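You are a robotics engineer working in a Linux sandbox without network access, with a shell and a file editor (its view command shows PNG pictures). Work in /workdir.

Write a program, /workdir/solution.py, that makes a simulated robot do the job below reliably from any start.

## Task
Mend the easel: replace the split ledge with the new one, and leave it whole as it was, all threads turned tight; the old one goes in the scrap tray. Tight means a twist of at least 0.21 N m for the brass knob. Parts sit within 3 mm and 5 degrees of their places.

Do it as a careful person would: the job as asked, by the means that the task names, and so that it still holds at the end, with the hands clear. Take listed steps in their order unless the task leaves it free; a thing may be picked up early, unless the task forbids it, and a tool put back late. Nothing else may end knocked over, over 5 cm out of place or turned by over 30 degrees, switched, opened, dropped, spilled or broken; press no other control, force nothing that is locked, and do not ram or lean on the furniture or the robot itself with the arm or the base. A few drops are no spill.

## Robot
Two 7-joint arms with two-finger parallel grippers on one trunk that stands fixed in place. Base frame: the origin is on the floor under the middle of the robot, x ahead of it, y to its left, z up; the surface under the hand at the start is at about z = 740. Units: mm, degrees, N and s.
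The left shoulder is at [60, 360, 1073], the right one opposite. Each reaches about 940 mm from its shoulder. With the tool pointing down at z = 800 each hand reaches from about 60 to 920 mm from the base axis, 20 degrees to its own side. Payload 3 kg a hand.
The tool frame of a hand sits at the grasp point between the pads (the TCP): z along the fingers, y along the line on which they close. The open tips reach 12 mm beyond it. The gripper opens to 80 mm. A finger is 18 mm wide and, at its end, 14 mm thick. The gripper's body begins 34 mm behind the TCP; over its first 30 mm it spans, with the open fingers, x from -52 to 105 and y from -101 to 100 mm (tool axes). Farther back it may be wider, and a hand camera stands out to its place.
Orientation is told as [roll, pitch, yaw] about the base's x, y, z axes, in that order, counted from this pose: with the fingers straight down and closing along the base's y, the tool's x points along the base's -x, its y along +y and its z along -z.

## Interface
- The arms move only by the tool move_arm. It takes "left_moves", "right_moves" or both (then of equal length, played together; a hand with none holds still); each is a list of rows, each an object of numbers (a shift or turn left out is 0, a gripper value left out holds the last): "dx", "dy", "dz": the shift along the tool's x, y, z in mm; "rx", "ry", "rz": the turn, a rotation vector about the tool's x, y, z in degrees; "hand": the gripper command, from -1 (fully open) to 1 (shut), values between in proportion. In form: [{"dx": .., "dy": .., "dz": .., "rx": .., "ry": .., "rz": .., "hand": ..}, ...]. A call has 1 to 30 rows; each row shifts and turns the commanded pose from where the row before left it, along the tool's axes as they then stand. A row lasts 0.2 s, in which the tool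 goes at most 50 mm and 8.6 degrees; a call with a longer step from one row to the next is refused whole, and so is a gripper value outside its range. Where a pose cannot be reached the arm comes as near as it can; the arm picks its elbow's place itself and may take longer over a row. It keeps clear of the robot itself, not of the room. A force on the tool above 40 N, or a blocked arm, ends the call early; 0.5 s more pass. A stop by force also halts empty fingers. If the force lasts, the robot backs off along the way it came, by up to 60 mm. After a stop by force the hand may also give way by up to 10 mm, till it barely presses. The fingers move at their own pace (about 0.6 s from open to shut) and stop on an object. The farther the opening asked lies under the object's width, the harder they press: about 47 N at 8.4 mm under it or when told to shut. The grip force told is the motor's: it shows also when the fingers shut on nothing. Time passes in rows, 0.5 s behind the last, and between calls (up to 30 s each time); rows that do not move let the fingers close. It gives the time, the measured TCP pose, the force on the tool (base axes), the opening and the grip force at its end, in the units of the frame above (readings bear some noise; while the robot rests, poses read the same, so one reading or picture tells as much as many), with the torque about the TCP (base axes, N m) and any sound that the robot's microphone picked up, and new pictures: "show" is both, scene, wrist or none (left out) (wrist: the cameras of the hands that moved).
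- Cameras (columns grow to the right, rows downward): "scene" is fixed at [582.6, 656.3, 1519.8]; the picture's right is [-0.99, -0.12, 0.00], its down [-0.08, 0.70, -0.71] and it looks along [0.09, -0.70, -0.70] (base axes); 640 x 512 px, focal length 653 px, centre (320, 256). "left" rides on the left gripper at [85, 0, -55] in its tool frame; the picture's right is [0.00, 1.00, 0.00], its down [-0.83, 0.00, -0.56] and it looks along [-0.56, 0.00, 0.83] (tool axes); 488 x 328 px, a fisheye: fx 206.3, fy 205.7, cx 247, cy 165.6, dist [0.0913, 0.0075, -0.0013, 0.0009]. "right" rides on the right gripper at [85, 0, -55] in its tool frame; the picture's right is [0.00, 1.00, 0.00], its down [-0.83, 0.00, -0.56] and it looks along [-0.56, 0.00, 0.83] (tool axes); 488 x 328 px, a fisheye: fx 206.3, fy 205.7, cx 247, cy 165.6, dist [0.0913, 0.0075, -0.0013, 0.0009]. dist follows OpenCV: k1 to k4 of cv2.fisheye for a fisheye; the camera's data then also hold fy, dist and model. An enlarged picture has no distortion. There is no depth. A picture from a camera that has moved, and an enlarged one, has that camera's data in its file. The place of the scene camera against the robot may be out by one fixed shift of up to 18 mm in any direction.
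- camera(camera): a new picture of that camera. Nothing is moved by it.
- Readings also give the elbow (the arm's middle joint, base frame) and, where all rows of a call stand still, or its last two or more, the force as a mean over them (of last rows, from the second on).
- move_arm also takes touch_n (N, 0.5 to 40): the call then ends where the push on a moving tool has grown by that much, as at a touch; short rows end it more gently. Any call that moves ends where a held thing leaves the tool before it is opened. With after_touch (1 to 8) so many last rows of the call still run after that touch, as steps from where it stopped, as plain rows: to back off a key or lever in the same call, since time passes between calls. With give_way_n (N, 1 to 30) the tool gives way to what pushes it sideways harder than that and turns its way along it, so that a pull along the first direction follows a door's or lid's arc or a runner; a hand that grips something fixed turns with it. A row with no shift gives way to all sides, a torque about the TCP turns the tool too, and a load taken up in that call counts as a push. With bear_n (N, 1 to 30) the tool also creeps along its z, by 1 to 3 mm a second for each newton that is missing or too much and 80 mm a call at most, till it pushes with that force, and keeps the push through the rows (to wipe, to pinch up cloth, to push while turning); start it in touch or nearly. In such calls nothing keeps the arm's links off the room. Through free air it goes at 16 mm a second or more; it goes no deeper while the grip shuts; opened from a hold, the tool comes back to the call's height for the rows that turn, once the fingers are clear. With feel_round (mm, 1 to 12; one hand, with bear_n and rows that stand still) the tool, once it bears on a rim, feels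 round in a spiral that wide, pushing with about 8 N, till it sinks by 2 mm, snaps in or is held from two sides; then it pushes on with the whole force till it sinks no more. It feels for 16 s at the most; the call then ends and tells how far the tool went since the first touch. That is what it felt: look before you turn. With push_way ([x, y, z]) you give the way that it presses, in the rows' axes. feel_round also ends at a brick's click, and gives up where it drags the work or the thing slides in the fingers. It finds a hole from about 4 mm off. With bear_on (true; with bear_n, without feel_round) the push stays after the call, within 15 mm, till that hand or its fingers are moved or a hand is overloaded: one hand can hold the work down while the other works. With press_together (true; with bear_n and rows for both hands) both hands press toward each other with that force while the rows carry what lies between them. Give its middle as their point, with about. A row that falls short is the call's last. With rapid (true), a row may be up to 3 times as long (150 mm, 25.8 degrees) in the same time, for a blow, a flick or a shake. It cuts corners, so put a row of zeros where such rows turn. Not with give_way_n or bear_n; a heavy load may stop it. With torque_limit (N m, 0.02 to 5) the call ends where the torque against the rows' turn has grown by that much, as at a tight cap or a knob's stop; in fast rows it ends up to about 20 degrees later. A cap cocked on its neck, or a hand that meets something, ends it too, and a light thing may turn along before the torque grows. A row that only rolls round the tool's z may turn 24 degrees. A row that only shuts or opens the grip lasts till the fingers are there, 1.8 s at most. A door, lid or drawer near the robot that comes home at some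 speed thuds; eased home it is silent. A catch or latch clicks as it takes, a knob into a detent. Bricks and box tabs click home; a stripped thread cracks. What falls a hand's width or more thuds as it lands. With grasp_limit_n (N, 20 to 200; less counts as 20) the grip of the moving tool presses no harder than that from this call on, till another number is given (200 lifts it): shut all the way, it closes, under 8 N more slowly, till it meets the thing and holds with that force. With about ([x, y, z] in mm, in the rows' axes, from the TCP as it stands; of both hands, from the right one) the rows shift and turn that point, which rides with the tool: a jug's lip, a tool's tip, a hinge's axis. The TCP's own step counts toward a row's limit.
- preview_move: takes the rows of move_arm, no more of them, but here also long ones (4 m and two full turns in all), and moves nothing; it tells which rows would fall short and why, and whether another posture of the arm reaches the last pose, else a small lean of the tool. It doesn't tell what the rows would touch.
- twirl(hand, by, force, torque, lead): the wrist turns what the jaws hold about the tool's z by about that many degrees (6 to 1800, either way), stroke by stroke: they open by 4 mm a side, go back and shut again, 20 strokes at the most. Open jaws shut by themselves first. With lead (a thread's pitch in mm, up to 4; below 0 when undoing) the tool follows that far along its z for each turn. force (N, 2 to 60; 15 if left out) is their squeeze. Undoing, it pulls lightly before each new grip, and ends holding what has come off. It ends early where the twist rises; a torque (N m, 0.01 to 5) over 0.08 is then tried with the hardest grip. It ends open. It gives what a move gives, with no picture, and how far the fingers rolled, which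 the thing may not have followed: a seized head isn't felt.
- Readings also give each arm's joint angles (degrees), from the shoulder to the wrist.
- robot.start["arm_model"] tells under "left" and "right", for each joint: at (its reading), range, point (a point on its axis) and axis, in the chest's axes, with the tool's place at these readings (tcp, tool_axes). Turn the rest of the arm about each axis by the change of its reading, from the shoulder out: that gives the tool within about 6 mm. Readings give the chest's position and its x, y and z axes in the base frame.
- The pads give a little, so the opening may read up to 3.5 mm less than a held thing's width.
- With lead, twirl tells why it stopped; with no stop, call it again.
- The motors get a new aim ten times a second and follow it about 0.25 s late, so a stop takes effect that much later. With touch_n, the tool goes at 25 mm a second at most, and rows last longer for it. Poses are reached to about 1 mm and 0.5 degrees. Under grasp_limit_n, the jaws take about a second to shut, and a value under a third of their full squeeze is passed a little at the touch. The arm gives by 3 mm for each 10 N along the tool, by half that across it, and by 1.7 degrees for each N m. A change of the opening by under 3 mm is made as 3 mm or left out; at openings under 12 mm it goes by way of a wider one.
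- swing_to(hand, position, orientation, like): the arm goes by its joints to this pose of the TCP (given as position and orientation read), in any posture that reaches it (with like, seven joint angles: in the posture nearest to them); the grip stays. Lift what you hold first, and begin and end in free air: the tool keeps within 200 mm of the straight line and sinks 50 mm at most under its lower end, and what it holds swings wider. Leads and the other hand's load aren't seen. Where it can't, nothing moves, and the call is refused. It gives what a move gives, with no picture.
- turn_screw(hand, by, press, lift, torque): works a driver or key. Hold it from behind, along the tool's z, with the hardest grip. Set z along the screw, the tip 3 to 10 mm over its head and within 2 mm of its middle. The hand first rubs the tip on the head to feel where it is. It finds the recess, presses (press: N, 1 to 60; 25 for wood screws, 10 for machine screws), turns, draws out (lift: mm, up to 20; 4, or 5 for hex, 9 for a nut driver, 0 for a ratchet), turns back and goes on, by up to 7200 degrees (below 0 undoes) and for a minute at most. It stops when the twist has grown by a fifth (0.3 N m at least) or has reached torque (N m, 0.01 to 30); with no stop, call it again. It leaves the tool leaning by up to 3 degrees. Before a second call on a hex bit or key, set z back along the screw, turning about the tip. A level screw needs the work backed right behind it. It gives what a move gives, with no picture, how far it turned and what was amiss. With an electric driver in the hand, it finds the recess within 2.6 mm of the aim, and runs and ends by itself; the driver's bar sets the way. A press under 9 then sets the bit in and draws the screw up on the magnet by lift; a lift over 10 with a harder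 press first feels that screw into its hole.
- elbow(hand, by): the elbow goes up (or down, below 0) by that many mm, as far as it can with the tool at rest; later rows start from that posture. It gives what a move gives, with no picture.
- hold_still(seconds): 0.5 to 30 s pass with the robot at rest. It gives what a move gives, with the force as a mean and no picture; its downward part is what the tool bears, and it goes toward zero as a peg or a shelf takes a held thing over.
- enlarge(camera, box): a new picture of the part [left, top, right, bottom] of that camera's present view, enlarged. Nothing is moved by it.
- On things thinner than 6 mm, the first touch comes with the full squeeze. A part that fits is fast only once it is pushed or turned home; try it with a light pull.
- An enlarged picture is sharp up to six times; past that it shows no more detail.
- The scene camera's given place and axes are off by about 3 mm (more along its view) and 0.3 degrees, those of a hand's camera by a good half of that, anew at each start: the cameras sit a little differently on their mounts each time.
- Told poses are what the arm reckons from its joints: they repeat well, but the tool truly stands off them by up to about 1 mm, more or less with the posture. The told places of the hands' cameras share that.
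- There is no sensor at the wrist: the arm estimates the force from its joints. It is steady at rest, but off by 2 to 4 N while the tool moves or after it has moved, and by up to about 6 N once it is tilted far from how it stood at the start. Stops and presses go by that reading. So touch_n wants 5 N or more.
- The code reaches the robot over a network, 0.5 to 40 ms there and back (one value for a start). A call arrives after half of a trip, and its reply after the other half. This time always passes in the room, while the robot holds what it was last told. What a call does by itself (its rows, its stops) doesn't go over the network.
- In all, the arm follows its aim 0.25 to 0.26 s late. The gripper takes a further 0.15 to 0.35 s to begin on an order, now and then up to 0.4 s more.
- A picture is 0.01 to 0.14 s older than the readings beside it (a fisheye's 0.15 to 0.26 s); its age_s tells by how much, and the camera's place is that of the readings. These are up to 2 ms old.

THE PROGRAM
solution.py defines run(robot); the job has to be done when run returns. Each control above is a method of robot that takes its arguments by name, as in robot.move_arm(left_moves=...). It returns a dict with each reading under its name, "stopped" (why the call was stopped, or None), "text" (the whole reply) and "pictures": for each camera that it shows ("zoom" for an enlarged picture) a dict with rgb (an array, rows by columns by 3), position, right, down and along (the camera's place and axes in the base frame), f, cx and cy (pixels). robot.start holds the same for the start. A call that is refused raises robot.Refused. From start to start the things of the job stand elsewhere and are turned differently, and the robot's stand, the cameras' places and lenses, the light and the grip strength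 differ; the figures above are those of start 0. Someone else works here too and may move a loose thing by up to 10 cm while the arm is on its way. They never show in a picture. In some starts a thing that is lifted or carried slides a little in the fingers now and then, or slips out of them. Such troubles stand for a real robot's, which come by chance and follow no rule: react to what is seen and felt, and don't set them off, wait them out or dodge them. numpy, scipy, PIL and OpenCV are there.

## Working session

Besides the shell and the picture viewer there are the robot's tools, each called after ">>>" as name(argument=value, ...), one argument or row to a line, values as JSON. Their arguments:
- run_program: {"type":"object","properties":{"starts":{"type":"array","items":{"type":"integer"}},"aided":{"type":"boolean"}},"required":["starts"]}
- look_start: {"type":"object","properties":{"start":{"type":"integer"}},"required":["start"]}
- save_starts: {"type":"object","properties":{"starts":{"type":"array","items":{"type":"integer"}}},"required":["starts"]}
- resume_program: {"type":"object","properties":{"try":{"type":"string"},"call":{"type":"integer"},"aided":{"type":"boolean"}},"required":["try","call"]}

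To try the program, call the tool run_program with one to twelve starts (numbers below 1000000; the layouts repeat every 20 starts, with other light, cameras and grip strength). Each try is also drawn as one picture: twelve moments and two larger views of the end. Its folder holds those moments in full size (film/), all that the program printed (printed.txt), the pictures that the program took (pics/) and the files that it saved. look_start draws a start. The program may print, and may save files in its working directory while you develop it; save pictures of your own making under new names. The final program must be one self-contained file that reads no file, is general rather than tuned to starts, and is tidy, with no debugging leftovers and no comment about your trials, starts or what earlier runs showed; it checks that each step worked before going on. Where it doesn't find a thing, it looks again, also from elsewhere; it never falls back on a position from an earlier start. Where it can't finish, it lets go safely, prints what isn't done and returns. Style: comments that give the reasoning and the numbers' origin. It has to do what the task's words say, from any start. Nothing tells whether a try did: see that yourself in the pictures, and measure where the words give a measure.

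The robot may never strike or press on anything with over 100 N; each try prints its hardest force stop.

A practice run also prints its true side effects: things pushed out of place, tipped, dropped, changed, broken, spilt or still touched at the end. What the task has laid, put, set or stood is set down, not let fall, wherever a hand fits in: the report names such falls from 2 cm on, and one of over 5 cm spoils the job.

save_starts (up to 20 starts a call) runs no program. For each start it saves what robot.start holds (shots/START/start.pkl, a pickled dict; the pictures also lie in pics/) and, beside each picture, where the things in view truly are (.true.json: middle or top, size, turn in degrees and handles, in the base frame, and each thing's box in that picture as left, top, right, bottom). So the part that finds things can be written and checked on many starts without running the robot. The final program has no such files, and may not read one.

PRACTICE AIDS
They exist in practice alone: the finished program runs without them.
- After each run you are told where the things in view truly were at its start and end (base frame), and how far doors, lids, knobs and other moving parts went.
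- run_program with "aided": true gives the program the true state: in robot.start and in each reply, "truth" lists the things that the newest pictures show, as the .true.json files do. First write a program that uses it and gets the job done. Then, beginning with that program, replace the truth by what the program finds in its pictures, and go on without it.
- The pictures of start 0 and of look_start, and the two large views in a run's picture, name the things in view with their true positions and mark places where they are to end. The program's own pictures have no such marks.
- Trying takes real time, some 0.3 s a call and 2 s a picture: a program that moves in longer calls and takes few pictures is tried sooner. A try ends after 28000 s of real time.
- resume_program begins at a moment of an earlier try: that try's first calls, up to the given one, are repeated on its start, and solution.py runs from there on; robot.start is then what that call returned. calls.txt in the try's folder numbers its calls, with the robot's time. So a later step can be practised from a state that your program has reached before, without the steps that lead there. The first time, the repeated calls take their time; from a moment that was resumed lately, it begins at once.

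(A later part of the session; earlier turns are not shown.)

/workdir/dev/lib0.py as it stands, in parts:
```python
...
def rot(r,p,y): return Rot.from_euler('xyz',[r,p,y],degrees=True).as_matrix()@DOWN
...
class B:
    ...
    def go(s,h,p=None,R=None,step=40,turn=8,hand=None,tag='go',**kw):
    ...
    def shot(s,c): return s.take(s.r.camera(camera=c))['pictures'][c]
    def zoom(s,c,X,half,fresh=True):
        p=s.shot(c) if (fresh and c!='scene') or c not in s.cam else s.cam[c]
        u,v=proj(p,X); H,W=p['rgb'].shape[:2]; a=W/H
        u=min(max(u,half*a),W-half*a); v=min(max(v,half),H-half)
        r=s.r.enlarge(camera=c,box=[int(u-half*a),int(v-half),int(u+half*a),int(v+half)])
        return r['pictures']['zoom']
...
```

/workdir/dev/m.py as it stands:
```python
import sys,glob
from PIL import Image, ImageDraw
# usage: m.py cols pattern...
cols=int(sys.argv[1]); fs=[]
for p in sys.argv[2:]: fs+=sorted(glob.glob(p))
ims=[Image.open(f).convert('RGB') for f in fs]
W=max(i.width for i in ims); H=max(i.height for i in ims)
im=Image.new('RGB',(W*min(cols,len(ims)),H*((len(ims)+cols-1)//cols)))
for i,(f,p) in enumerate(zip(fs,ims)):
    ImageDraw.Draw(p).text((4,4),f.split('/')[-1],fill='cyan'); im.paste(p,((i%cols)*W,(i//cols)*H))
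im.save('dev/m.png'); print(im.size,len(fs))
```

```bash
cd /workdir; grep -n -B2 'blocked' runs/005_start*/printed.txt | cut -c1-330; grep 'truth\|twirl' runs/005_start8/printed.txt | head -12| cut -c1-200; grep -c blocked runs/005_start8/printed.txt; grep 'stroke' runs/005_start8/printed.txt | tail -6| cut -c1-130
```

```text
runs/005_start1/printed.txt-1-go [ 392.8 -118.5 1189.2] t 1.3 right [392.8, -118.5, 1189.2] [0.0, 0.0, 0.1] F [0.1, -0.2, 0.2] T [0.03, 0.02, 0.0] w 80.1 0.0 q [-1.5, -31.8, 29.6, 127.9, 15.3, 80.8, 21.7]  
runs/005_start1/printed.txt:2:go [ 450. -380. 1080.] t 3.9 right [416.1, -226.9, 1143.1] [0.2, 0.3, 37.9] F [1.6, 0.2, 0.2] T [0.08, 0.2, 0.12] w 80.1 0.1 q [-2.0, -34.1, 18.6, 138.9, 10.7, 74.3, -27.3] STOP stopped in row 7 (right hand): the arm was blocked (forearm on something outside); the commanded pose is now the measured 
--
runs/005_start1/printed.txt-48-   truth 278 [('brass knob', [522.0, 366.0, 761.0], 27.0, 0), ('brass knob', [637.0, -39.0, 950.0], -167.0, 0)]
runs/005_start1/printed.txt-49-go [ 491.4  -45.1 1040. ] t 179.9 right [491.4, -44.5, 1039.4] [-0.2, -0.3, 89.7] F [0.0, -0.3, 0.1] T [0.06, -0.03, 0.22] w 50.0 0.1 q [7.8, -0.6, 28.3, 124.1, 0.5, 56.1, -53.9]  
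runs/005_start1/printed.txt:50:go [ 450. -380. 1080.] t 182.0 right [461.2, -281.7, 1066.7] [0.0, -0.4, 90.0] F [-0.9, 0.8, -0.4] T [0.01, -0.06, 0.18] w 50.0 0.1 q [0.4, -24.4, 9.9, 144.1, 5.1, 60.0, -83.2] STOP stopped in row 8 (right hand): the arm was blocked (forearm on something outside); the commanded pose is now the meas
runs/005_start1/printed.txt:51:go [ 672.   35. 1020.] t 182.7 right [461.0, -280.5, 1067.1] [0.0, -0.3, 90.1] F [-0.2, 0.7, -0.2] T [0.05, -0.06, 0.12] w 46.9 0.1 q [0.5, -24.3, 9.9, 144.1, 5.1, 60.0, -83.1] STOP stopped in row 2 (right hand): the arm was blocked (forearm on something outside); the commanded pose is now the meas
--
runs/005_start1/printed.txt-76-go [ 712. -140. 1020.] t 215.4 right [711.9, -139.5, 1019.5] [0.0, -0.3, 90.0] F [0.3, 0.6, 1.0] T [0.08, 0.06, 0.12] w 71.8 0.0 q [3.2, 28.3, 19.1, 88.2, -9.6, 65.0, -65.8]  
runs/005_start1/printed.txt-77-go [ 711.9 -139.5 1040. ] t 216.1 right [712.6, -139.3, 1039.7] [0.0, -0.2, 90.0] F [-0.2, -0.7, 0.4] T [0.19, 0.05, 0.08] w 71.8 0.0 q [3.2, 27.6, 19.2, 86.3, -9.3, 67.6, -66.1]  
runs/005_start1/printed.txt:78:go [ 450. -380. 1080.] t 219.4 right [556.9, -278.1, 1063.1] [-0.2, -0.4, 90.2] F [-0.2, -1.2, 1.3] T [0.02, 0.13, 0.17] w 71.8 0.1 q [-7.5, -7.3, 16.3, 128.1, 2.9, 58.8, -83.0] STOP stopped in row 7 (right hand): the arm was blocked; the commanded pose is now the measured one
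--
runs/005_start8/printed.txt-1-go [ 458.8 -158.2 1209.6] t 0.9 right [458.8, -158.2, 1209.5] [0.0, 0.0, 0.0] F [0.2, 0.0, 0.2] T [0.0, 0.01, 0.0] w 80.1 0.1 q [-20.2, -27.3, 37.7, 119.3, 16.4, 83.2, 12.3]  
runs/005_start8/printed.txt:2:go [ 450. -380. 1080.] t 4.5 right [451.0, -338.3, 1103.5] [0.0, -0.3, 74.2] F [-0.4, -0.6, -1.3] T [-0.11, -0.02, 0.1] w 80.1 0.0 q [-15.9, -30.4, 16.8, 142.6, 9.5, 67.0, -79.2] STOP stopped in row 12 (right hand): the arm was blocked (forearm on something outside); the commanded pose is now the me
--
runs/005_start8/printed.txt-48-   truth 331 [('brass knob', [522.0, 365.0, 761.0], 60.0, 0), ('brass knob', [492.0, -45.0, 761.0], -115.0, 0)]
runs/005_start8/printed.txt-49-go [ 492.5  -45.1 1040. ] t 204.9 right [492.9, -44.6, 1039.9] [0.0, 0.1, 89.7] F [0.0, 0.5, 0.0] T [-0.08, 0.14, 0.06] w 49.7 0.1 q [1.2, -0.2, 34.9, 123.5, 0.1, 56.7, -53.6]  
runs/005_start8/printed.txt:50:go [ 450. -380. 1080.] t 207.7 right [450.5, -353.7, 1075.9] [0.1, -0.1, 89.9] F [0.6, -0.3, 0.0] T [0.06, 0.09, 0.04] w 49.7 0.1 q [-9.4, -28.3, 9.5, 145.9, 5.2, 62.2, -93.4] STOP stopped in row 9 (right hand): the arm was blocked (forearm on something outside); the commanded pose is now the measu
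runs/005_start8/printed.txt:51:go [ 672.   35. 1020.] t 208.5 right [450.8, -352.6, 1076.1] [0.0, -0.1, 89.9] F [-0.1, 0.1, 0.3] T [-0.03, -0.04, 0.02] w 49.7 0.1 q [-9.3, -28.2, 9.6, 145.9, 5.2, 62.2, -93.2] STOP stopped in row 2 (right hand): the arm was blocked (forearm on something outside); the commanded pose is now the mea
runs/005_start8/printed.txt:52:go [672.  35. 956.] t 209.3 right [451.2, -351.6, 1076.3] [0.0, -0.1, 89.9] F [-0.3, -0.1, -0.1] T [-0.02, -0.14, 0.06] w 49.7 0.0 q [-9.3, -28.2, 9.7, 145.8, 5.3, 62.2, -93.1] STOP stopped in row 2 (right hand): the arm was blocked (forearm on something outside); the commanded pose is now the meas
runs/005_start8/printed.txt:53:go [672.  35. 931.] t 210.2 right [452.5, -350.0, 1074.9] [0.1, -0.1, 89.9] F [0.4, -0.2, -0.5] T [-0.06, 0.12, 0.06] w 49.7 0.1 q [-9.1, -27.9, 9.8, 145.7, 5.3, 62.0, -92.9] STOP stopped in row 1 (right hand): the arm was blocked (forearm on something outside); the commanded pose is now the measur
runs/005_start8/printed.txt-54-grip 15 t 211.6 right [452.2, -349.9, 1074.6] [0.2, -0.1, 90.0] F [0.4, -0.2, -0.2] T [-0.02, 0.14, 0.02] w 14.7 0.0 q [-9.1, -27.8, 9.8, 145.7, 5.2, 62.0, -92.9]  
runs/005_start8/printed.txt:55:go [672.  35. 965.] t 212.5 right [452.5, -348.9, 1074.5] [0.1, -0.1, 90.0] F [0.1, -0.1, -0.7] T [-0.08, -0.1, 0.1] w 14.7 0.0 q [-9.0, -27.8, 9.8, 145.7, 5.3, 62.0, -92.8] STOP stopped in row 2 (right hand): the arm was blocked (forearm on something outside); the commanded pose is now the measure
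runs/005_start8/printed.txt-56-   truth 348 [('crown bar', [672.0, 36.0, 927.0], -90.0, 0)]
runs/005_start8/printed.txt:57:go [ 742. -295. 1000.] t 213.4 right [452.9, -348.6, 1074.2] [0.2, -0.1, 89.9] F [0.3, -0.2, -0.4] T [-0.1, -0.07, 0.0] w 14.7 0.0 q [-9.0, -27.7, 9.9, 145.7, 5.3, 61.9, -92.7] STOP stopped in row 1 (right hand): the arm was blocked (forearm on something outside); the commanded pose is now the meas
runs/005_start8/printed.txt:58:go [ 742. -295.  771.] t 214.2 right [453.5, -348.1, 1074.1] [0.0, -0.1, 90.0] F [-0.3, -0.2, -0.6] T [-0.05, 0.05, 0.05] w 14.7 0.0 q [-9.0, -27.5, 10.0, 145.6, 5.3, 61.7, -92.7] STOP stopped in row 2 (right hand): the arm was blocked (forearm on something outside); the commanded pose is now the m
runs/005_start8/printed.txt:59:go [ 742. -295.  751.] t 215.6 right [453.5, -347.4, 1074.0] [0.2, -0.1, 90.0] F [-0.2, -0.2, -0.1] T [-0.13, -0.05, 0.06] w 14.7 0.1 q [-8.9, -27.6, 9.9, 145.6, 5.3, 61.9, -92.6] STOP stopped in row 1 (right hand): the arm was blocked (forearm on something outside); the commanded pose is now the m
runs/005_start8/printed.txt-60-grip 48 t 216.5 right [453.5, -347.3, 1074.0] [0.2, -0.1, 90.0] F [-0.5, -0.4, -0.2] T [-0.12, -0.01, 0.08] w 47.7 0.0 q [-8.9, -27.6, 10.0, 145.6, 5.3, 61.9, -92.6]  
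runs/005_start8/printed.txt:61:go [ 742. -295.  860.] t 217.3 right [453.9, -347.3, 1073.6] [0.1, 0.0, 90.1] F [-0.5, -0.3, -0.1] T [0.03, -0.1, 0.14] w 47.7 0.1 q [-9.0, -27.4, 10.0, 145.5, 5.3, 61.8, -92.6] STOP stopped in row 2 (right hand): the arm was blocked (forearm on something outside); the commanded pose is now the mea
runs/005_start8/printed.txt-62-   truth 354 [('crown bar', [672.0, 36.0, 927.0], -90.0, 0)]
runs/005_start8/printed.txt:63:go [ 742. -295. 1020.] t 218.1 right [453.9, -346.9, 1073.0] [0.2, -0.1, 90.0] F [-0.7, -0.2, 0.1] T [-0.13, -0.19, 0.14] w 47.7 0.1 q [-8.9, -27.4, 10.0, 145.6, 5.3, 61.8, -92.5] STOP stopped in row 2 (right hand): the arm was blocked (forearm on something outside); the commanded pose is now the m
runs/005_start8/printed.txt:64:go [ 661.   35. 1020.] t 218.9 right [454.2, -345.8, 1073.2] [0.2, -0.1, 90.0] F [-0.5, -0.6, -0.4] T [-0.09, -0.21, 0.13] w 71.7 0.0 q [-8.8, -27.3, 10.1, 145.5, 5.3, 61.8, -92.4] STOP stopped in row 2 (right hand): the arm was blocked (forearm on something outside); the commanded pose is now the 
--
runs/005_start8/printed.txt-76-go [ 712. -140. 1020.] t 234.8 right [711.6, -140.1, 1021.2] [-0.8, 0.6, 88.5] F [0.4, -0.2, 0.3] T [-0.1, -0.03, 0.19] w 71.9 0.1 q [1.9, 28.2, 20.8, 88.5, -11.7, 64.8, -63.1]  
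runs/005_start8/printed.txt-77-go [ 711.6 -140.1 1040. ] t 235.5 right [712.0, -139.9, 1039.0] [-0.7, 0.7, 88.5] F [-0.3, 0.7, -0.4] T [-0.02, -0.04, 0.0] w 71.9 0.1 q [2.0, 27.6, 21.0, 86.8, -11.3, 67.2, -63.3]  
runs/005_start8/printed.txt:78:go [ 450. -380. 1080.] t 238.5 right [549.5, -287.3, 1062.8] [-0.3, 0.0, 89.7] F [-0.1, -0.1, 0.9] T [0.04, -0.05, -0.04] w 71.9 0.0 q [-9.7, -8.9, 17.7, 129.6, 3.0, 58.5, -83.5] STOP stopped in row 7 (right hand): the arm was blocked; the commanded pose is now the measured one
   truth 24 [('brass knob', [672.0, 90.0, 946.0], -149.0, 0), ('brass knob', [672.0, -20.0, 945.0], -90.0, 0), ('easel foot', [667.0, 35.0, 845.0], -90.0, 0)]
   truth 82 [('brass knob', [672.0, 90.0, 950.0], -90.0, 0), ('brass knob', [672.0, -20.0, 945.0], -90.0, 0), ('easel foot', [667.0, 35.0, 845.0], -90.0, 0)]
twirl -730.0 6 t 107.5 left [671.6, 89.9, 963.5] [0.0, -0.3, 90.4] F [-1.5, 0.7, 0.4] T [-0.09, -0.03, -0.13] w 27.1 27.9 q [36.2, 27.6, -14.2, 97.1, 7.6, 56.3, 109.7] STOP it has come off its thread 
   truth 170 [('brass knob', [671.0, 90.0, 996.0], -119.0, 0), ('brass knob', [672.0, -19.0, 945.0], -90.0, 0), ('easel foot', [667.0, 36.0, 845.0], -90.0, 0)]
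   truth 188 [('brass knob', [522.0, 365.0, 761.0], 60.0, 0), ('brass knob', [672.0, -19.0, 945.0], -90.0, 0)]
   truth 211 [('brass knob', [522.0, 365.0, 761.0], 60.0, 0), ('brass knob', [672.0, -19.0, 946.0], -150.0, 0), ('easel foot', [667.0, 36.0, 845.0], -90.0, 0)]
   truth 267 [('brass knob', [522.0, 365.0, 761.0], 60.0, 0), ('brass knob', [672.0, -19.0, 950.0], -90.0, 0), ('easel foot', [667.0, 36.0, 845.0], -90.0, 0)]
twirl -490.0 3 t 193.3 right [672.4, -19.7, 961.8] [0.2, 0.1, -114.9] F [-0.8, 0.1, -0.9] T [-0.06, -0.12, 0.06] w 27.1 27.0 q [-8.4, 44.3, 50.0, 86.4, -35.9, 66.0, -196.9] STOP it has come off its th
   truth 311 [('brass knob', [522.0, 365.0, 761.0], 60.0, 0), ('brass knob', [672.0, -20.0, 996.0], 40.0, 0), ('easel foot', [667.0, 36.0, 845.0], -90.0, 0)]
   truth 331 [('brass knob', [522.0, 365.0, 761.0], 60.0, 0), ('brass knob', [492.0, -45.0, 761.0], -115.0, 0)]
   truth 348 [('crown bar', [672.0, 36.0, 927.0], -90.0, 0)]
   truth 354 [('crown bar', [672.0, 36.0, 927.0], -90.0, 0)]
13
stroke t 133.9 right [672.0, -19.9, 953.1] [-0.1, 0.0, -65.1] F [-0.6, -0.2, 0.1] T [-0.02, -0.05, -0.04] w 38.1 0.0 q [26.1, 33.4
stroke t 141.1 right [672.4, -20.3, 953.5] [0.2, 0.1, -65.3] F [-0.1, -0.3, -0.8] T [0.03, -0.06, 0.04] w 38.1 0.0 q [26.0, 33.2, 
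stroke t 147.8 right [672.0, -20.4, 953.5] [0.0, 0.0, -65.4] F [-0.3, -0.2, -1.1] T [-0.04, -0.06, 0.11] w 37.8 0.0 q [26.0, 33.2,
stroke t 154.9 right [672.1, -19.4, 955.1] [0.2, 0.2, -65.0] F [-0.3, -0.2, -0.7] T [-0.01, -0.02, -0.04] w 38.1 0.2 q [25.9, 33.0
stroke t 161.8 right [672.0, -20.3, 955.6] [0.2, 0.1, -65.2] F [-0.2, 0.1, -0.4] T [-0.1, -0.08, 0.13] w 38.1 0.0 q [26.0, 33.0, 3
stroke t 168.7 right [672.6, -19.9, 956.6] [0.1, 0.1, -65.3] F [0.3, -0.2, -0.8] T [0.1, -0.01, 0.09] w 37.8 0.1 q [26.1, 33.1, 3.
```

View /workdir/runs/005_start1/film.png

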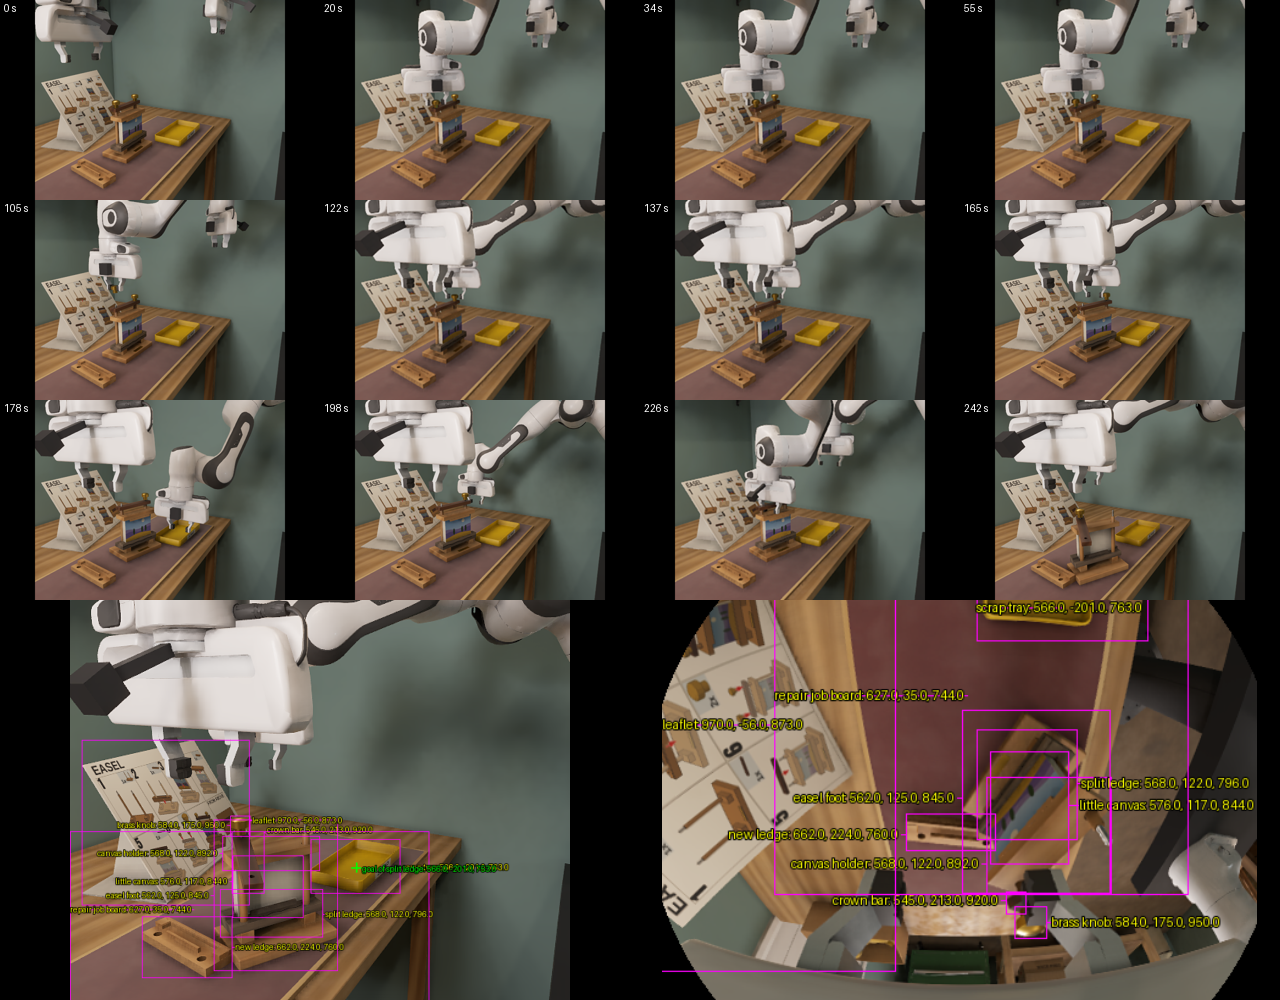

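```bash
cd /workdir; cat > dev/fk.py <<'EOF'
import pickle,numpy as np
from scipy.spatial.transform import Rotation as Rot
np.set_printoptions(precision=0,suppress=True,linewidth=150)
def fk(m,q):
    R=np.eye(3);t=np.zeros(3);pts=[]
    for i in range(7):
        p=np.array(m['point'][i]);a=np.array(m['axis'][i]);a=a/np.linalg.norm(a)
        pts.append(R@p+t)
        r=Rot.from_rotvec(a*np.radians(q[i]-m['at'][i])).as_matrix()
        t=R@(p-r@p)+t;R=R@r
    pts.append(R@np.array(m['tcp'])+t)
    return np.array(pts)+[0,0,1073],R@np.array(m['tool_axes']).T
if __name__=='__main__':
    m=pickle.load(open('shots/1/start.pkl','rb'))['arm_model']['right']
    for q in ([-2.0,-34.1,18.6,138.9,10.7,74.3,-27.3],[0.4,-24.4,9.9,144.1,5.1,60.0,-83.2],[-7.5,-7.3,16.3,128.1,2.9,58.8,-83.0],[-15.9,-30.4,16.8,142.6,9.5,67.0,-79.2],[-9.4,-28.3,9.5,145.9,5.2,62.2,-93.4],[-9.7,-8.9,17.7,129.6,3.0,58.5,-83.5],[-5.5,-40.2,12.2,143.0,8.3,76.7,1.8]):
        P,R=fk(m,q);print(P[3],P[4],P[6],P[7])
EOF
python3 dev/fk.py; cat > dev/e4.py <<'EOF'
def run(robot):
    b=B(robot)
    b.go('left',[600,300,1200],rot(0,0,-90))
    b.go('left',[600,300,1300],Rot.from_euler('x',-60,degrees=True).as_matrix()@rot(0,0,-90))
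    b.shot('left')
    b.go('right',[400,-150,1200],rot(0,0,30))
    b.go('right',[400,-300,1150],rot(0,0,30),step=15); print(b.last['text'])
    b.shot('left')
    b.shot('right')
EOF
cat dev/lib0.py dev/e4.py > solution.py
```

```text
[ -51. -330. 1379.] [ 331. -243. 1351.] [ 417. -227. 1244.] [ 416. -227. 1144.]
[   3. -346. 1394.] [ 373. -293. 1274.] [ 461. -282. 1167.] [ 461. -282. 1067.]
[ 101. -342. 1397.] [ 469. -291. 1269.] [ 556. -279. 1162.] [ 557. -278. 1062.]
[ -22. -312. 1386.] [ 363. -332. 1310.] [ 451. -339. 1203.] [ 451. -338. 1103.]
[ -15. -334. 1390.] [ 363. -349. 1283.] [ 451. -354. 1176.] [ 451. -354. 1076.]
[  93. -340. 1397.] [ 461. -296. 1270.] [ 550. -286. 1163.] [ 550. -286. 1063.]
[ -80. -329. 1366.] [ 312. -304. 1357.] [ 400. -300. 1250.] [ 400. -300. 1150.]
```

>>> run_program(
  starts=[1],
)

```text
start 1: the program ran to its end; ended at 10 s after 7 calls; force stops 0; side effects: none; picture: runs/006_start1/film.png
truly, at the start (base frame, mm): new ledge middle [662.0, 224.0, 760.0], turned -8.0 degrees; little canvas middle [653.0, 35.0, 844.0], turned -90.0 degrees; canvas holder middle [661.0, 35.0, 892.0], turned -90.0 degrees; crown bar middle [672.0, 35.0, 927.0], turned -90.0 degrees; brass knob middle [672.0, 90.0, 945.0], turned -90.0 degrees; brass knob middle [672.0, -20.0, 945.0], turned -90.0 degrees; split ledge middle [661.0, 35.0, 796.0], turned -90.0 degrees; easel scrap top [567.0, -200.0, 753.0], turned -90.0 degrees; easel foot middle [667.0, 35.0, 845.0], turned -90.0 degrees; repair job board middle [627.0, 35.0, 744.0], turned -90.0 degrees
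truly, at the end (base frame, mm): new ledge middle [662.0, 224.0, 760.0], turned -8.0 degrees; little canvas middle [653.0, 35.0, 844.0], turned -90.0 degrees; canvas holder middle [661.0, 35.0, 892.0], turned -90.0 degrees; crown bar middle [672.0, 35.0, 927.0], turned -90.0 degrees; brass knob middle [672.0, 90.0, 945.0], turned -90.0 degrees; brass knob middle [672.0, -20.0, 945.0], turned -90.0 degrees; split ledge middle [661.0, 35.0, 796.0], turned -90.0 degrees; easel scrap top [567.0, -200.0, 753.0], turned -90.0 degrees; scrap tray middle [567.0, -200.0, 763.0], turned -90.0 degrees
go [ 600.  300. 1200.] t 3.4 left [600.2, 300.7, 1200.3] [0.0, 0.0, -90.2] F [1.0, -0.2, -0.6] T [0.12, 0.29, 0.03] w 80.1 0.1 q [4.6, -3.6, 1.7, 103.7, 0.1, 79.9, -83.9]  
go [ 600.  300. 1300.] t 5.6 left [600.4, 299.4, 1300.1] [-0.2, -59.9, -89.8] F [1.0, -0.8, 2.8] T [0.31, 0.13, -0.04] w 80.1 0.0 q [-2.9, -1.2, -10.4, 98.8, 57.9, 97.5, -103.2]  
go [ 400. -150. 1200.] t 7.0 right [399.7, -150.1, 1200.0] [0.2, -0.1, 30.1] F [0.1, 0.4, 0.8] T [-0.05, 0.2, 0.11] w 80.1 0.1 q [4.5, -31.6, 21.2, 128.4, 11.2, 81.6, -9.1]  
go [ 400. -300. 1150.] t 9.9 right [399.5, -242.4, 1168.0] [0.2, 0.1, 29.9] F [1.8, -1.3, 0.6] T [0.32, 0.21, 0.01] w 80.1 0.1 q [-3.2, -38.4, 17.2, 138.4, 11.0, 79.1, -21.6] STOP stopped in row 9 (right hand): the arm was blocked; the commanded pose is now the measured one
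time: 9.9
left_position: [600.5, 299.5, 1299.9]
left_orientation: [-0.4, -59.9, -89.6]
left_ft_force: [0.5, 1.1, 0.7]
left_wrist_torque: [0.08, 0.11, 0.03]
left_gripper_width: 80.1
left_grip_force: 0.2
left_joint angles: [-2.9, -1.1, -10.4, 98.8, 57.9, 97.5, -103.2]
left_elbow: [134.0, 379.0, 1391.3]
right_position: [399.5, -242.4, 1168.0]
right_orientation: [0.2, 0.1, 29.9]
right_ft_force: [1.8, -1.3, 0.6]
right_wrist_torque: [0.32, 0.21, 0.01]
right_gripper_width: 80.1
right_grip_force: 0.1
right_joint angles: [-3.2, -38.4, 17.2, 138.4, 11.0, 79.1, -21.6]
right_elbow: [-72.8, -328.0, 1370.0]
right joints allow a turn about the tool's z of: [190.0, -260.0]
the right forearm leant on something, up to 38 N
chest position: [-0.1, 0.1, 1073.0]
chest axes: [[1.0, 0.0, 0.0], [0.0, 1.0, -0.0001], [0.0, 0.0001, 1.0]]
hardest press of base, trunk or arm so far: 37 N
stops so far: 1
stopped in row 9 (right hand): the arm was blocked; the commanded pose is now the measured one
```

```bash
cd /workdir; d=$(ls -d runs/*_start1 | tail -1); ls $d/pics; python3 dev/m.py 3 "$d/pics/00[1-9]*.png"; cut -c1-300 $d/printed.txt | head -5
```

```text
000_left.json
000_left.png
000_right.json
000_right.png
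000_scene.json
000_scene.png
004_left.json
004_left.png
007_left.json
007_left.png
008_right.json
008_right.png
(1464, 328) 3
go [ 600.  300. 1200.] t 3.4 left [600.2, 300.7, 1200.3] [0.0, 0.0, -90.2] F [1.0, -0.2, -0.6] T [0.12, 0.29, 0.03] w 80.1 0.1 q [4.6, -3.6, 1.7, 103.7, 0.1, 79.9, -83.9]  
go [ 600.  300. 1300.] t 5.6 left [600.4, 299.4, 1300.1] [-0.2, -59.9, -89.8] F [1.0, -0.8, 2.8] T [0.31, 0.13, -0.04] w 80.1 0.0 q [-2.9, -1.2, -10.4, 98.8, 57.9, 97.5, -103.2]  
go [ 400. -150. 1200.] t 7.0 right [399.7, -150.1, 1200.0] [0.2, -0.1, 30.1] F [0.1, 0.4, 0.8] T [-0.05, 0.2, 0.11] w 80.1 0.1 q [4.5, -31.6, 21.2, 128.4, 11.2, 81.6, -9.1]  
go [ 400. -300. 1150.] t 9.9 right [399.5, -242.4, 1168.0] [0.2, 0.1, 29.9] F [1.8, -1.3, 0.6] T [0.32, 0.21, 0.01] w 80.1 0.1 q [-3.2, -38.4, 17.2, 138.4, 11.0, 79.1, -21.6] STOP stopped in row 9 (right hand): the arm was blocked; the commanded pose is now the measured one
time: 9.9
```

View /workdir/dev/m.png

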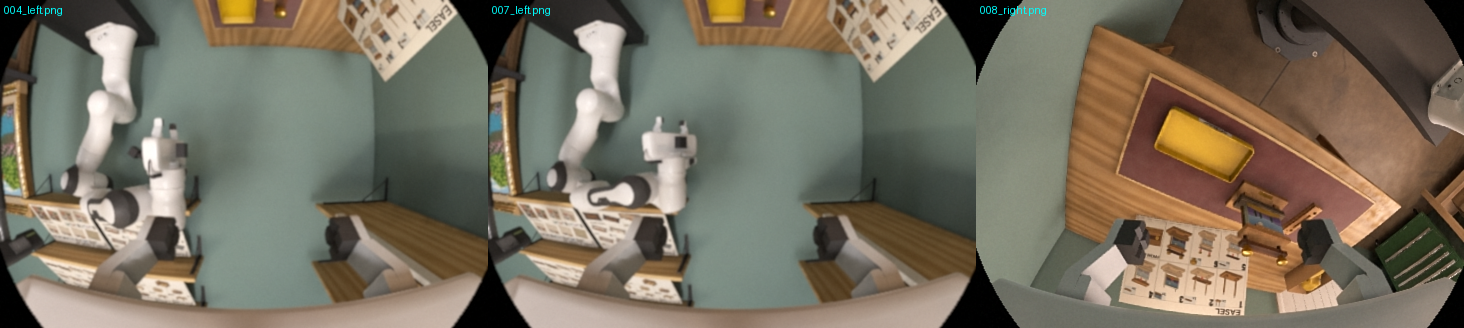

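```bash
cd /workdir; cat > dev/e4.py <<'EOF'
def run(robot):
    b=B(robot)
    b.go('right',[520,-100,1000],rot(0,0,0))
    b.go('left',[600,300,1200],rot(0,0,-90))
    for P in ([600,300,1300],[350,250,1150]):
        b.go('left',P,Rot.from_euler('x',-80,degrees=True).as_matrix()@rot(0,0,-90))
        b.zoom('left',[250,-500,1420],100)
    b.go('left',[600,250,1250],Rot.from_euler('x',-40,degrees=True).as_matrix()@rot(0,0,-90))
    b.zoom('left',[700,-400,800],100)
EOF
cat dev/lib0.py dev/e4.py > solution.py
```

```text
(no output)
```

>>> run_program(
  starts=[1],
)

```text
start 1: the program ran to its end; ended at 12 s after 11 calls; force stops 0; side effects: none; picture: runs/007_start1/film.png
truly, at the start (base frame, mm): new ledge middle [662.0, 224.0, 760.0], turned -8.0 degrees; little canvas middle [653.0, 35.0, 844.0], turned -90.0 degrees; canvas holder middle [661.0, 35.0, 892.0], turned -90.0 degrees; crown bar middle [672.0, 35.0, 927.0], turned -90.0 degrees; brass knob middle [672.0, 90.0, 945.0], turned -90.0 degrees; brass knob middle [672.0, -20.0, 945.0], turned -90.0 degrees; split ledge middle [661.0, 35.0, 796.0], turned -90.0 degrees; easel scrap top [567.0, -200.0, 753.0], turned -90.0 degrees; easel foot middle [667.0, 35.0, 845.0], turned -90.0 degrees; repair job board middle [627.0, 35.0, 744.0], turned -90.0 degrees
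truly, at the end (base frame, mm): new ledge middle [662.0, 224.0, 760.0], turned -8.0 degrees; little canvas middle [653.0, 35.0, 844.0], turned -90.0 degrees; canvas holder middle [661.0, 35.0, 892.0], turned -90.0 degrees; crown bar middle [672.0, 35.0, 927.0], turned -90.0 degrees; brass knob middle [672.0, 90.0, 945.0], turned -90.0 degrees; brass knob middle [672.0, -20.0, 945.0], turned -90.0 degrees; split ledge middle [661.0, 35.0, 796.0], turned -90.0 degrees; easel scrap top [567.0, -200.0, 753.0], turned -90.0 degrees; scrap tray middle [567.0, -200.0, 763.0], turned -90.0 degrees; easel foot middle [667.0, 35.0, 845.0], turned -90.0 degrees; repair job board middle [627.0, 35.0, 744.0], turned -90.0 degrees
go [ 520. -100. 1000.] t 1.8 right [519.2, -99.6, 1000.6] [-0.1, 0.2, 0.1] F [-0.3, -0.4, 2.2] T [0.02, 0.07, -0.05] w 80.1 0.0 q [-7.3, 2.0, 37.0, 127.6, -1.5, 51.0, 30.5]  
go [ 600.  300. 1200.] t 4.7 left [600.6, 300.2, 1200.4] [0.1, 0.0, -90.2] F [-0.3, 0.0, -0.5] T [0.17, -0.04, -0.12] w 80.1 0.0 q [4.5, -3.5, 1.7, 103.6, 0.1, 79.8, -84.0]  
go [ 600.  300. 1300.] t 7.4 left [600.7, 299.6, 1300.0] [-0.5, -79.7, -89.1] F [-0.7, -1.9, -1.2] T [-0.1, 0.01, 0.23] w 80.1 0.0 q [-4.6, 0.3, -12.2, 105.3, 75.4, 102.7, -108.7]  
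go [ 350.  250. 1150.] t 9.6 left [349.7, 250.4, 1149.6] [-0.2, -80.3, -90.1] F [0.2, -1.1, 1.5] T [0.16, 0.08, 0.12] w 80.1 0.1 q [-7.8, -39.6, -11.5, 161.4, 66.6, 95.0, -123.8]  
go [ 600.  250. 1250.] t 11.7 left [600.5, 249.7, 1250.1] [0.1, -40.0, -90.0] F [0.2, -1.3, 2.0] T [0.37, 0.1, 0.01] w 80.1 0.0 q [-5.4, -4.0, 3.4, 102.9, 40.4, 84.3, -97.3]
```

```bash
cd /workdir; d=$(ls -d runs/*_start1 | tail -1); python3 - <<EOF
from PIL import Image
import glob
fs=sorted(glob.glob("$d/pics/*zoom.png")); print(fs)
im=Image.new('RGB',(1952,976))
for i,f in enumerate(fs[:2]): im.paste(Image.open(f).resize((976,976),Image.BICUBIC),(976*i,0))
im.save('dev/m.png')
EOF
```

```text
['runs/007_start1/pics/006_zoom.png', 'runs/007_start1/pics/009_zoom.png', 'runs/007_start1/pics/012_zoom.png']
```

View /workdir/dev/m.png

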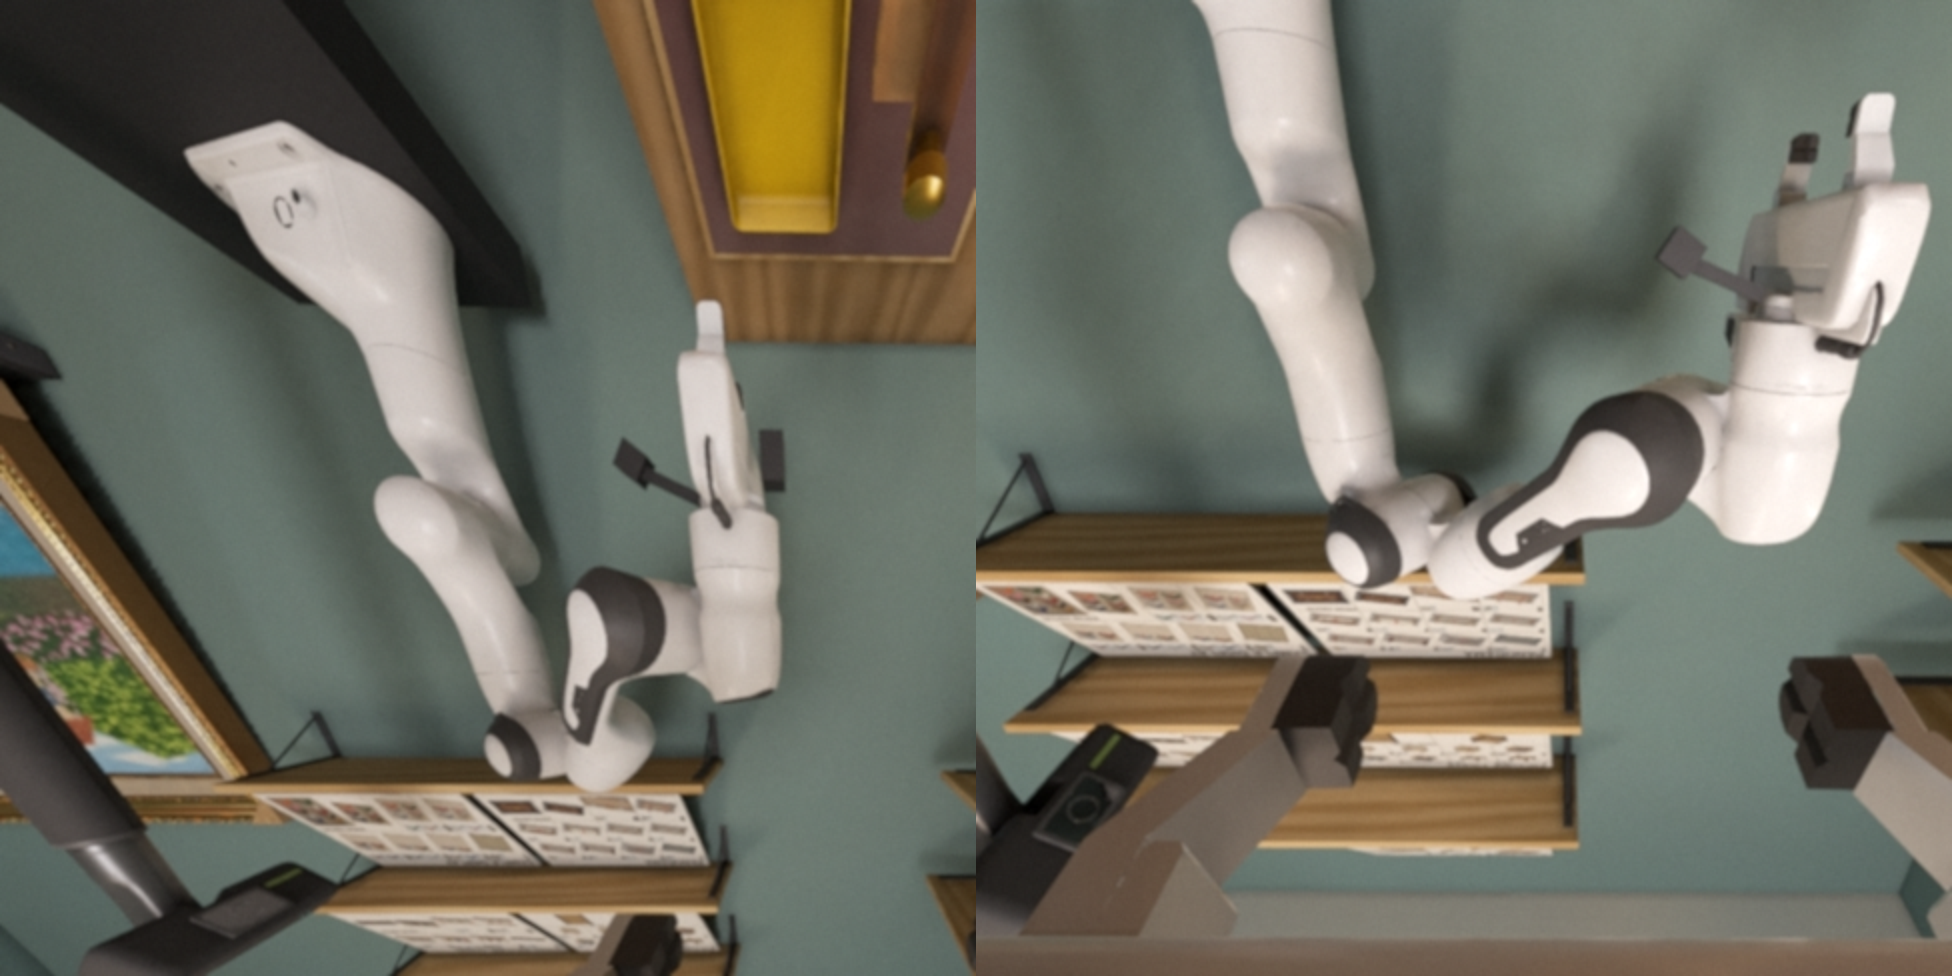

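```bash
cd /workdir; cat > dev/tri.py <<'EOF'
import json,numpy as np
np.set_printoptions(precision=1,suppress=True,linewidth=150)
def cam(f): return {k:np.array(v) if isinstance(v,list) else v for k,v in json.load(open(f)).items()}
def ray(c,u,v):
    d=c['along']+c['right']*(u-c['cx'])/c['f']+c['down']*(v-c['cy'])/c['f']; return c['position'],d/np.linalg.norm(d)
def tri(*rs):
    A=sum(np.eye(3)-np.outer(d,d) for o,d in rs); b=sum((np.eye(3)-np.outer(d,d))@o for o,d in rs); X=np.linalg.solve(A,b)
    return X,[round(float(np.linalg.norm(np.cross(X-o,d))),1) for o,d in rs]
def on(r,ax,val):
    o,d=r; return o+d*(val-o[ax])/d[ax]
EOF
cd dev; python3 -c "
from tri import *
a=cam('../runs/007_start1/pics/006_zoom.json');b=cam('../runs/007_start1/pics/009_zoom.json')
X,e=tri(ray(a,703/2,785/2),ray(b,608/2,573/2));print(X,e)
print(tri(ray(a,703/2,794/2),ray(b,608/2,585/2)))
print(tri(ray(a,717/2,905/2),ray(b,604/2,725/2)))
print('left end',on(ray(a,218/2,785/2),1,X[1]))
print('wall',on(ray(a,722/2,762/2),2,X[2]), on(ray(a,330/2,757/2),2,X[2]))
print('table/wall',on(ray(a,800/2,342/2),2,740))
print('far shelf',tri(ray(a,942/2,772/2),ray(b,(1899-976)/2,542/2)))
print('head cam',tri(ray(a,335/2,885/2),ray(b,(1158-976)/2,748/2)))
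"
```

```text
[ 378.8 -371.1 1488.8] [2.1, 2.1]
(array([ 378.7, -364.4, 1505.8]), [2.4, 2.4])
(array([ 377.6, -370.7, 1791.3]), [2.3, 2.3])
left end [-611.9 -371.1 1491.7]
wall [ 382.2 -533.  1488.8] [-615.  -572.8 1488.8]
table/wall [ 580.5 -574.9  740. ]
far shelf (array([ 910.9, -485.3, 1495.2]), [3.7, 3.7])
head cam (array([ -83.8,  -94.5, 1542.9]), [2.9, 2.9])
```

```bash
cd /workdir; cat > dev/t1.py <<'EOF'
from fk import *
import re,glob
m=pickle.load(open('../shots/1/start.pkl','rb'))['arm_model']['right']
def clear(q,E=(672,35)):
    P,R=fk(m,q)
    el,w=P[3],P[4]
    # forearm axis = joint 5 axis
    Rr=np.eye(3)
    for i in range(4):
        a=np.array(m['axis'][i]);a=a/np.linalg.norm(a); Rr=Rr@Rot.from_rotvec(a*np.radians(q[i]-m['at'][i])).as_matrix()
    a5=Rr@np.array(m['axis'][4]); A=w+a5*((el-w)@a5)
    out=[]
    for f in (0,.1,.2,.3,.5):
        X=A+(w-A)*f
        d=np.array([max(0,X[0]-(E[0]-293)),max(0,X[1]-(E[1]-405)),max(0,1487-X[2])]); out.append(np.linalg.norm(d))
    return A,np.array(out)
for q in ([-2.0,-34.1,18.6,138.9,10.7,74.3,-27.3],[0.4,-24.4,9.9,144.1,5.1,60.0,-83.2],[-7.5,-7.3,16.3,128.1,2.9,58.8,-83.0],[-15.9,-30.4,16.8,142.6,9.5,67.0,-79.2],[-9.4,-28.3,9.5,145.9,5.2,62.2,-93.4],[-9.7,-8.9,17.7,129.6,3.0,58.5,-83.5],[-3.2,-38.4,17.2,138.4,11.0,79.1,-21.6]):
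    print('blocked',*clear(q))
for q in ([-5.5,-40.2,12.2,143.0,8.3,76.7,1.8],[-7.3,2.0,37.0,127.6,-1.5,51.0,30.5],[-8.4,44.3,50.0,86.4,-35.9,66.0,-196.9],[3.2,27.6,19.2,86.3,-9.3,67.6,-66.1],[7.8,-0.6,28.3,124.1,0.5,56.1,-53.9]):
    print('free',*clear(q))
import json
for k in range(20):
    s=pickle.load(open(f'../shots/{k}/start.pkl','rb'))
    c=[t for t in json.load(open(f'../shots/{k}/pics/000_scene.true.json'))['things'] if t['name']=='crown bar'][0]['centre']
    print(k,s['right_joint angles'],clear(s['right_joint angles'],c)[1].min().round())
EOF
cd dev; python3 t1.py
```

```text
blocked [ -32. -311. 1456.] [ 67.  78.  89. 101. 125.]
blocked [  43. -334. 1466.] [ 41.  57.  74.  92. 130.]
blocked [ 143. -333. 1467.] [ 42.  57.  75.  94. 132.]
blocked [  11. -302. 1460.] [ 73.  77.  84.  93. 115.]
blocked [  24. -329. 1462.] [ 48.  58.  71.  86. 118.]
blocked [ 134. -331. 1468.] [ 43.  58.  75.  93. 131.]
blocked [ -60. -311. 1449.] [ 70.  79.  88.  97. 114.]
free [ -62. -317. 1446.] [ 67.  74.  81.  89. 104.]
free [ 189. -296. 1450.] [ 83. 108. 135. 162. 218.]
free [ 379. -347. 1323.] [165. 187. 214. 244. 309.]
free [ 307. -321. 1392.] [107. 127. 146. 169. 226.]
free [ 160. -285. 1458.] [ 90. 115. 142. 169. 224.]
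0 [-20.9, -28.9, 36.8, 120.3, 16.9, 83.9, 10.5] 118.0
1 [-1.5, -31.8, 29.6, 127.9, 15.3, 80.8, 21.7] 84.0
2 [38.9, 4.3, -26.6, 105.1, 2.0, 71.0, 11.6] 57.0
3 [-18.5, -24.5, 40.8, 127.2, 16.5, 72.5, 14.5] 116.0
4 [-4.3, -14.9, 22.0, 121.7, 5.8, 72.2, 15.2] 107.0
5 [-4.6, -24.6, 16.8, 122.2, 7.0, 81.5, 9.8] 101.0
6 [9.0, 6.8, 4.9, 92.4, -0.6, 80.8, 13.9] 92.0
7 [12.2, 10.7, 5.5, 83.3, -1.0, 86.0, 17.7] 60.0
8 [-20.2, -27.3, 37.7, 119.3, 16.4, 83.2, 12.3] 115.0
9 [-6.6, -31.8, 36.2, 131.8, 18.7, 75.6, 20.4] 108.0
10 [22.9, -12.5, -5.4, 124.5, -1.3, 68.0, 18.1] 66.0
11 [-22.7, -31.9, 39.6, 132.8, 20.5, 73.8, 6.4] 139.0
12 [-21.2, -29.1, 37.5, 121.9, 17.4, 82.4, 10.2] 121.0
13 [-8.9, -17.5, 21.7, 124.0, 6.7, 72.4, 9.8] 108.0
14 [10.9, 7.6, 3.3, 95.6, -0.5, 76.8, 14.3] 52.0
15 [25.5, 6.7, -10.0, 92.7, 1.2, 80.6, 15.3] 60.0
16 [-16.9, -31.1, 33.6, 133.1, 17.3, 74.3, 8.0] 116.0
17 [-13.9, -29.4, 30.1, 124.7, 14.4, 81.6, 10.7] 98.0
18 [14.6, -27.7, 5.9, 135.7, 3.0, 71.9, 19.0] 64.0
19 [9.1, 9.7, 4.9, 97.2, -0.8, 73.1, 14.1] 57.0
```

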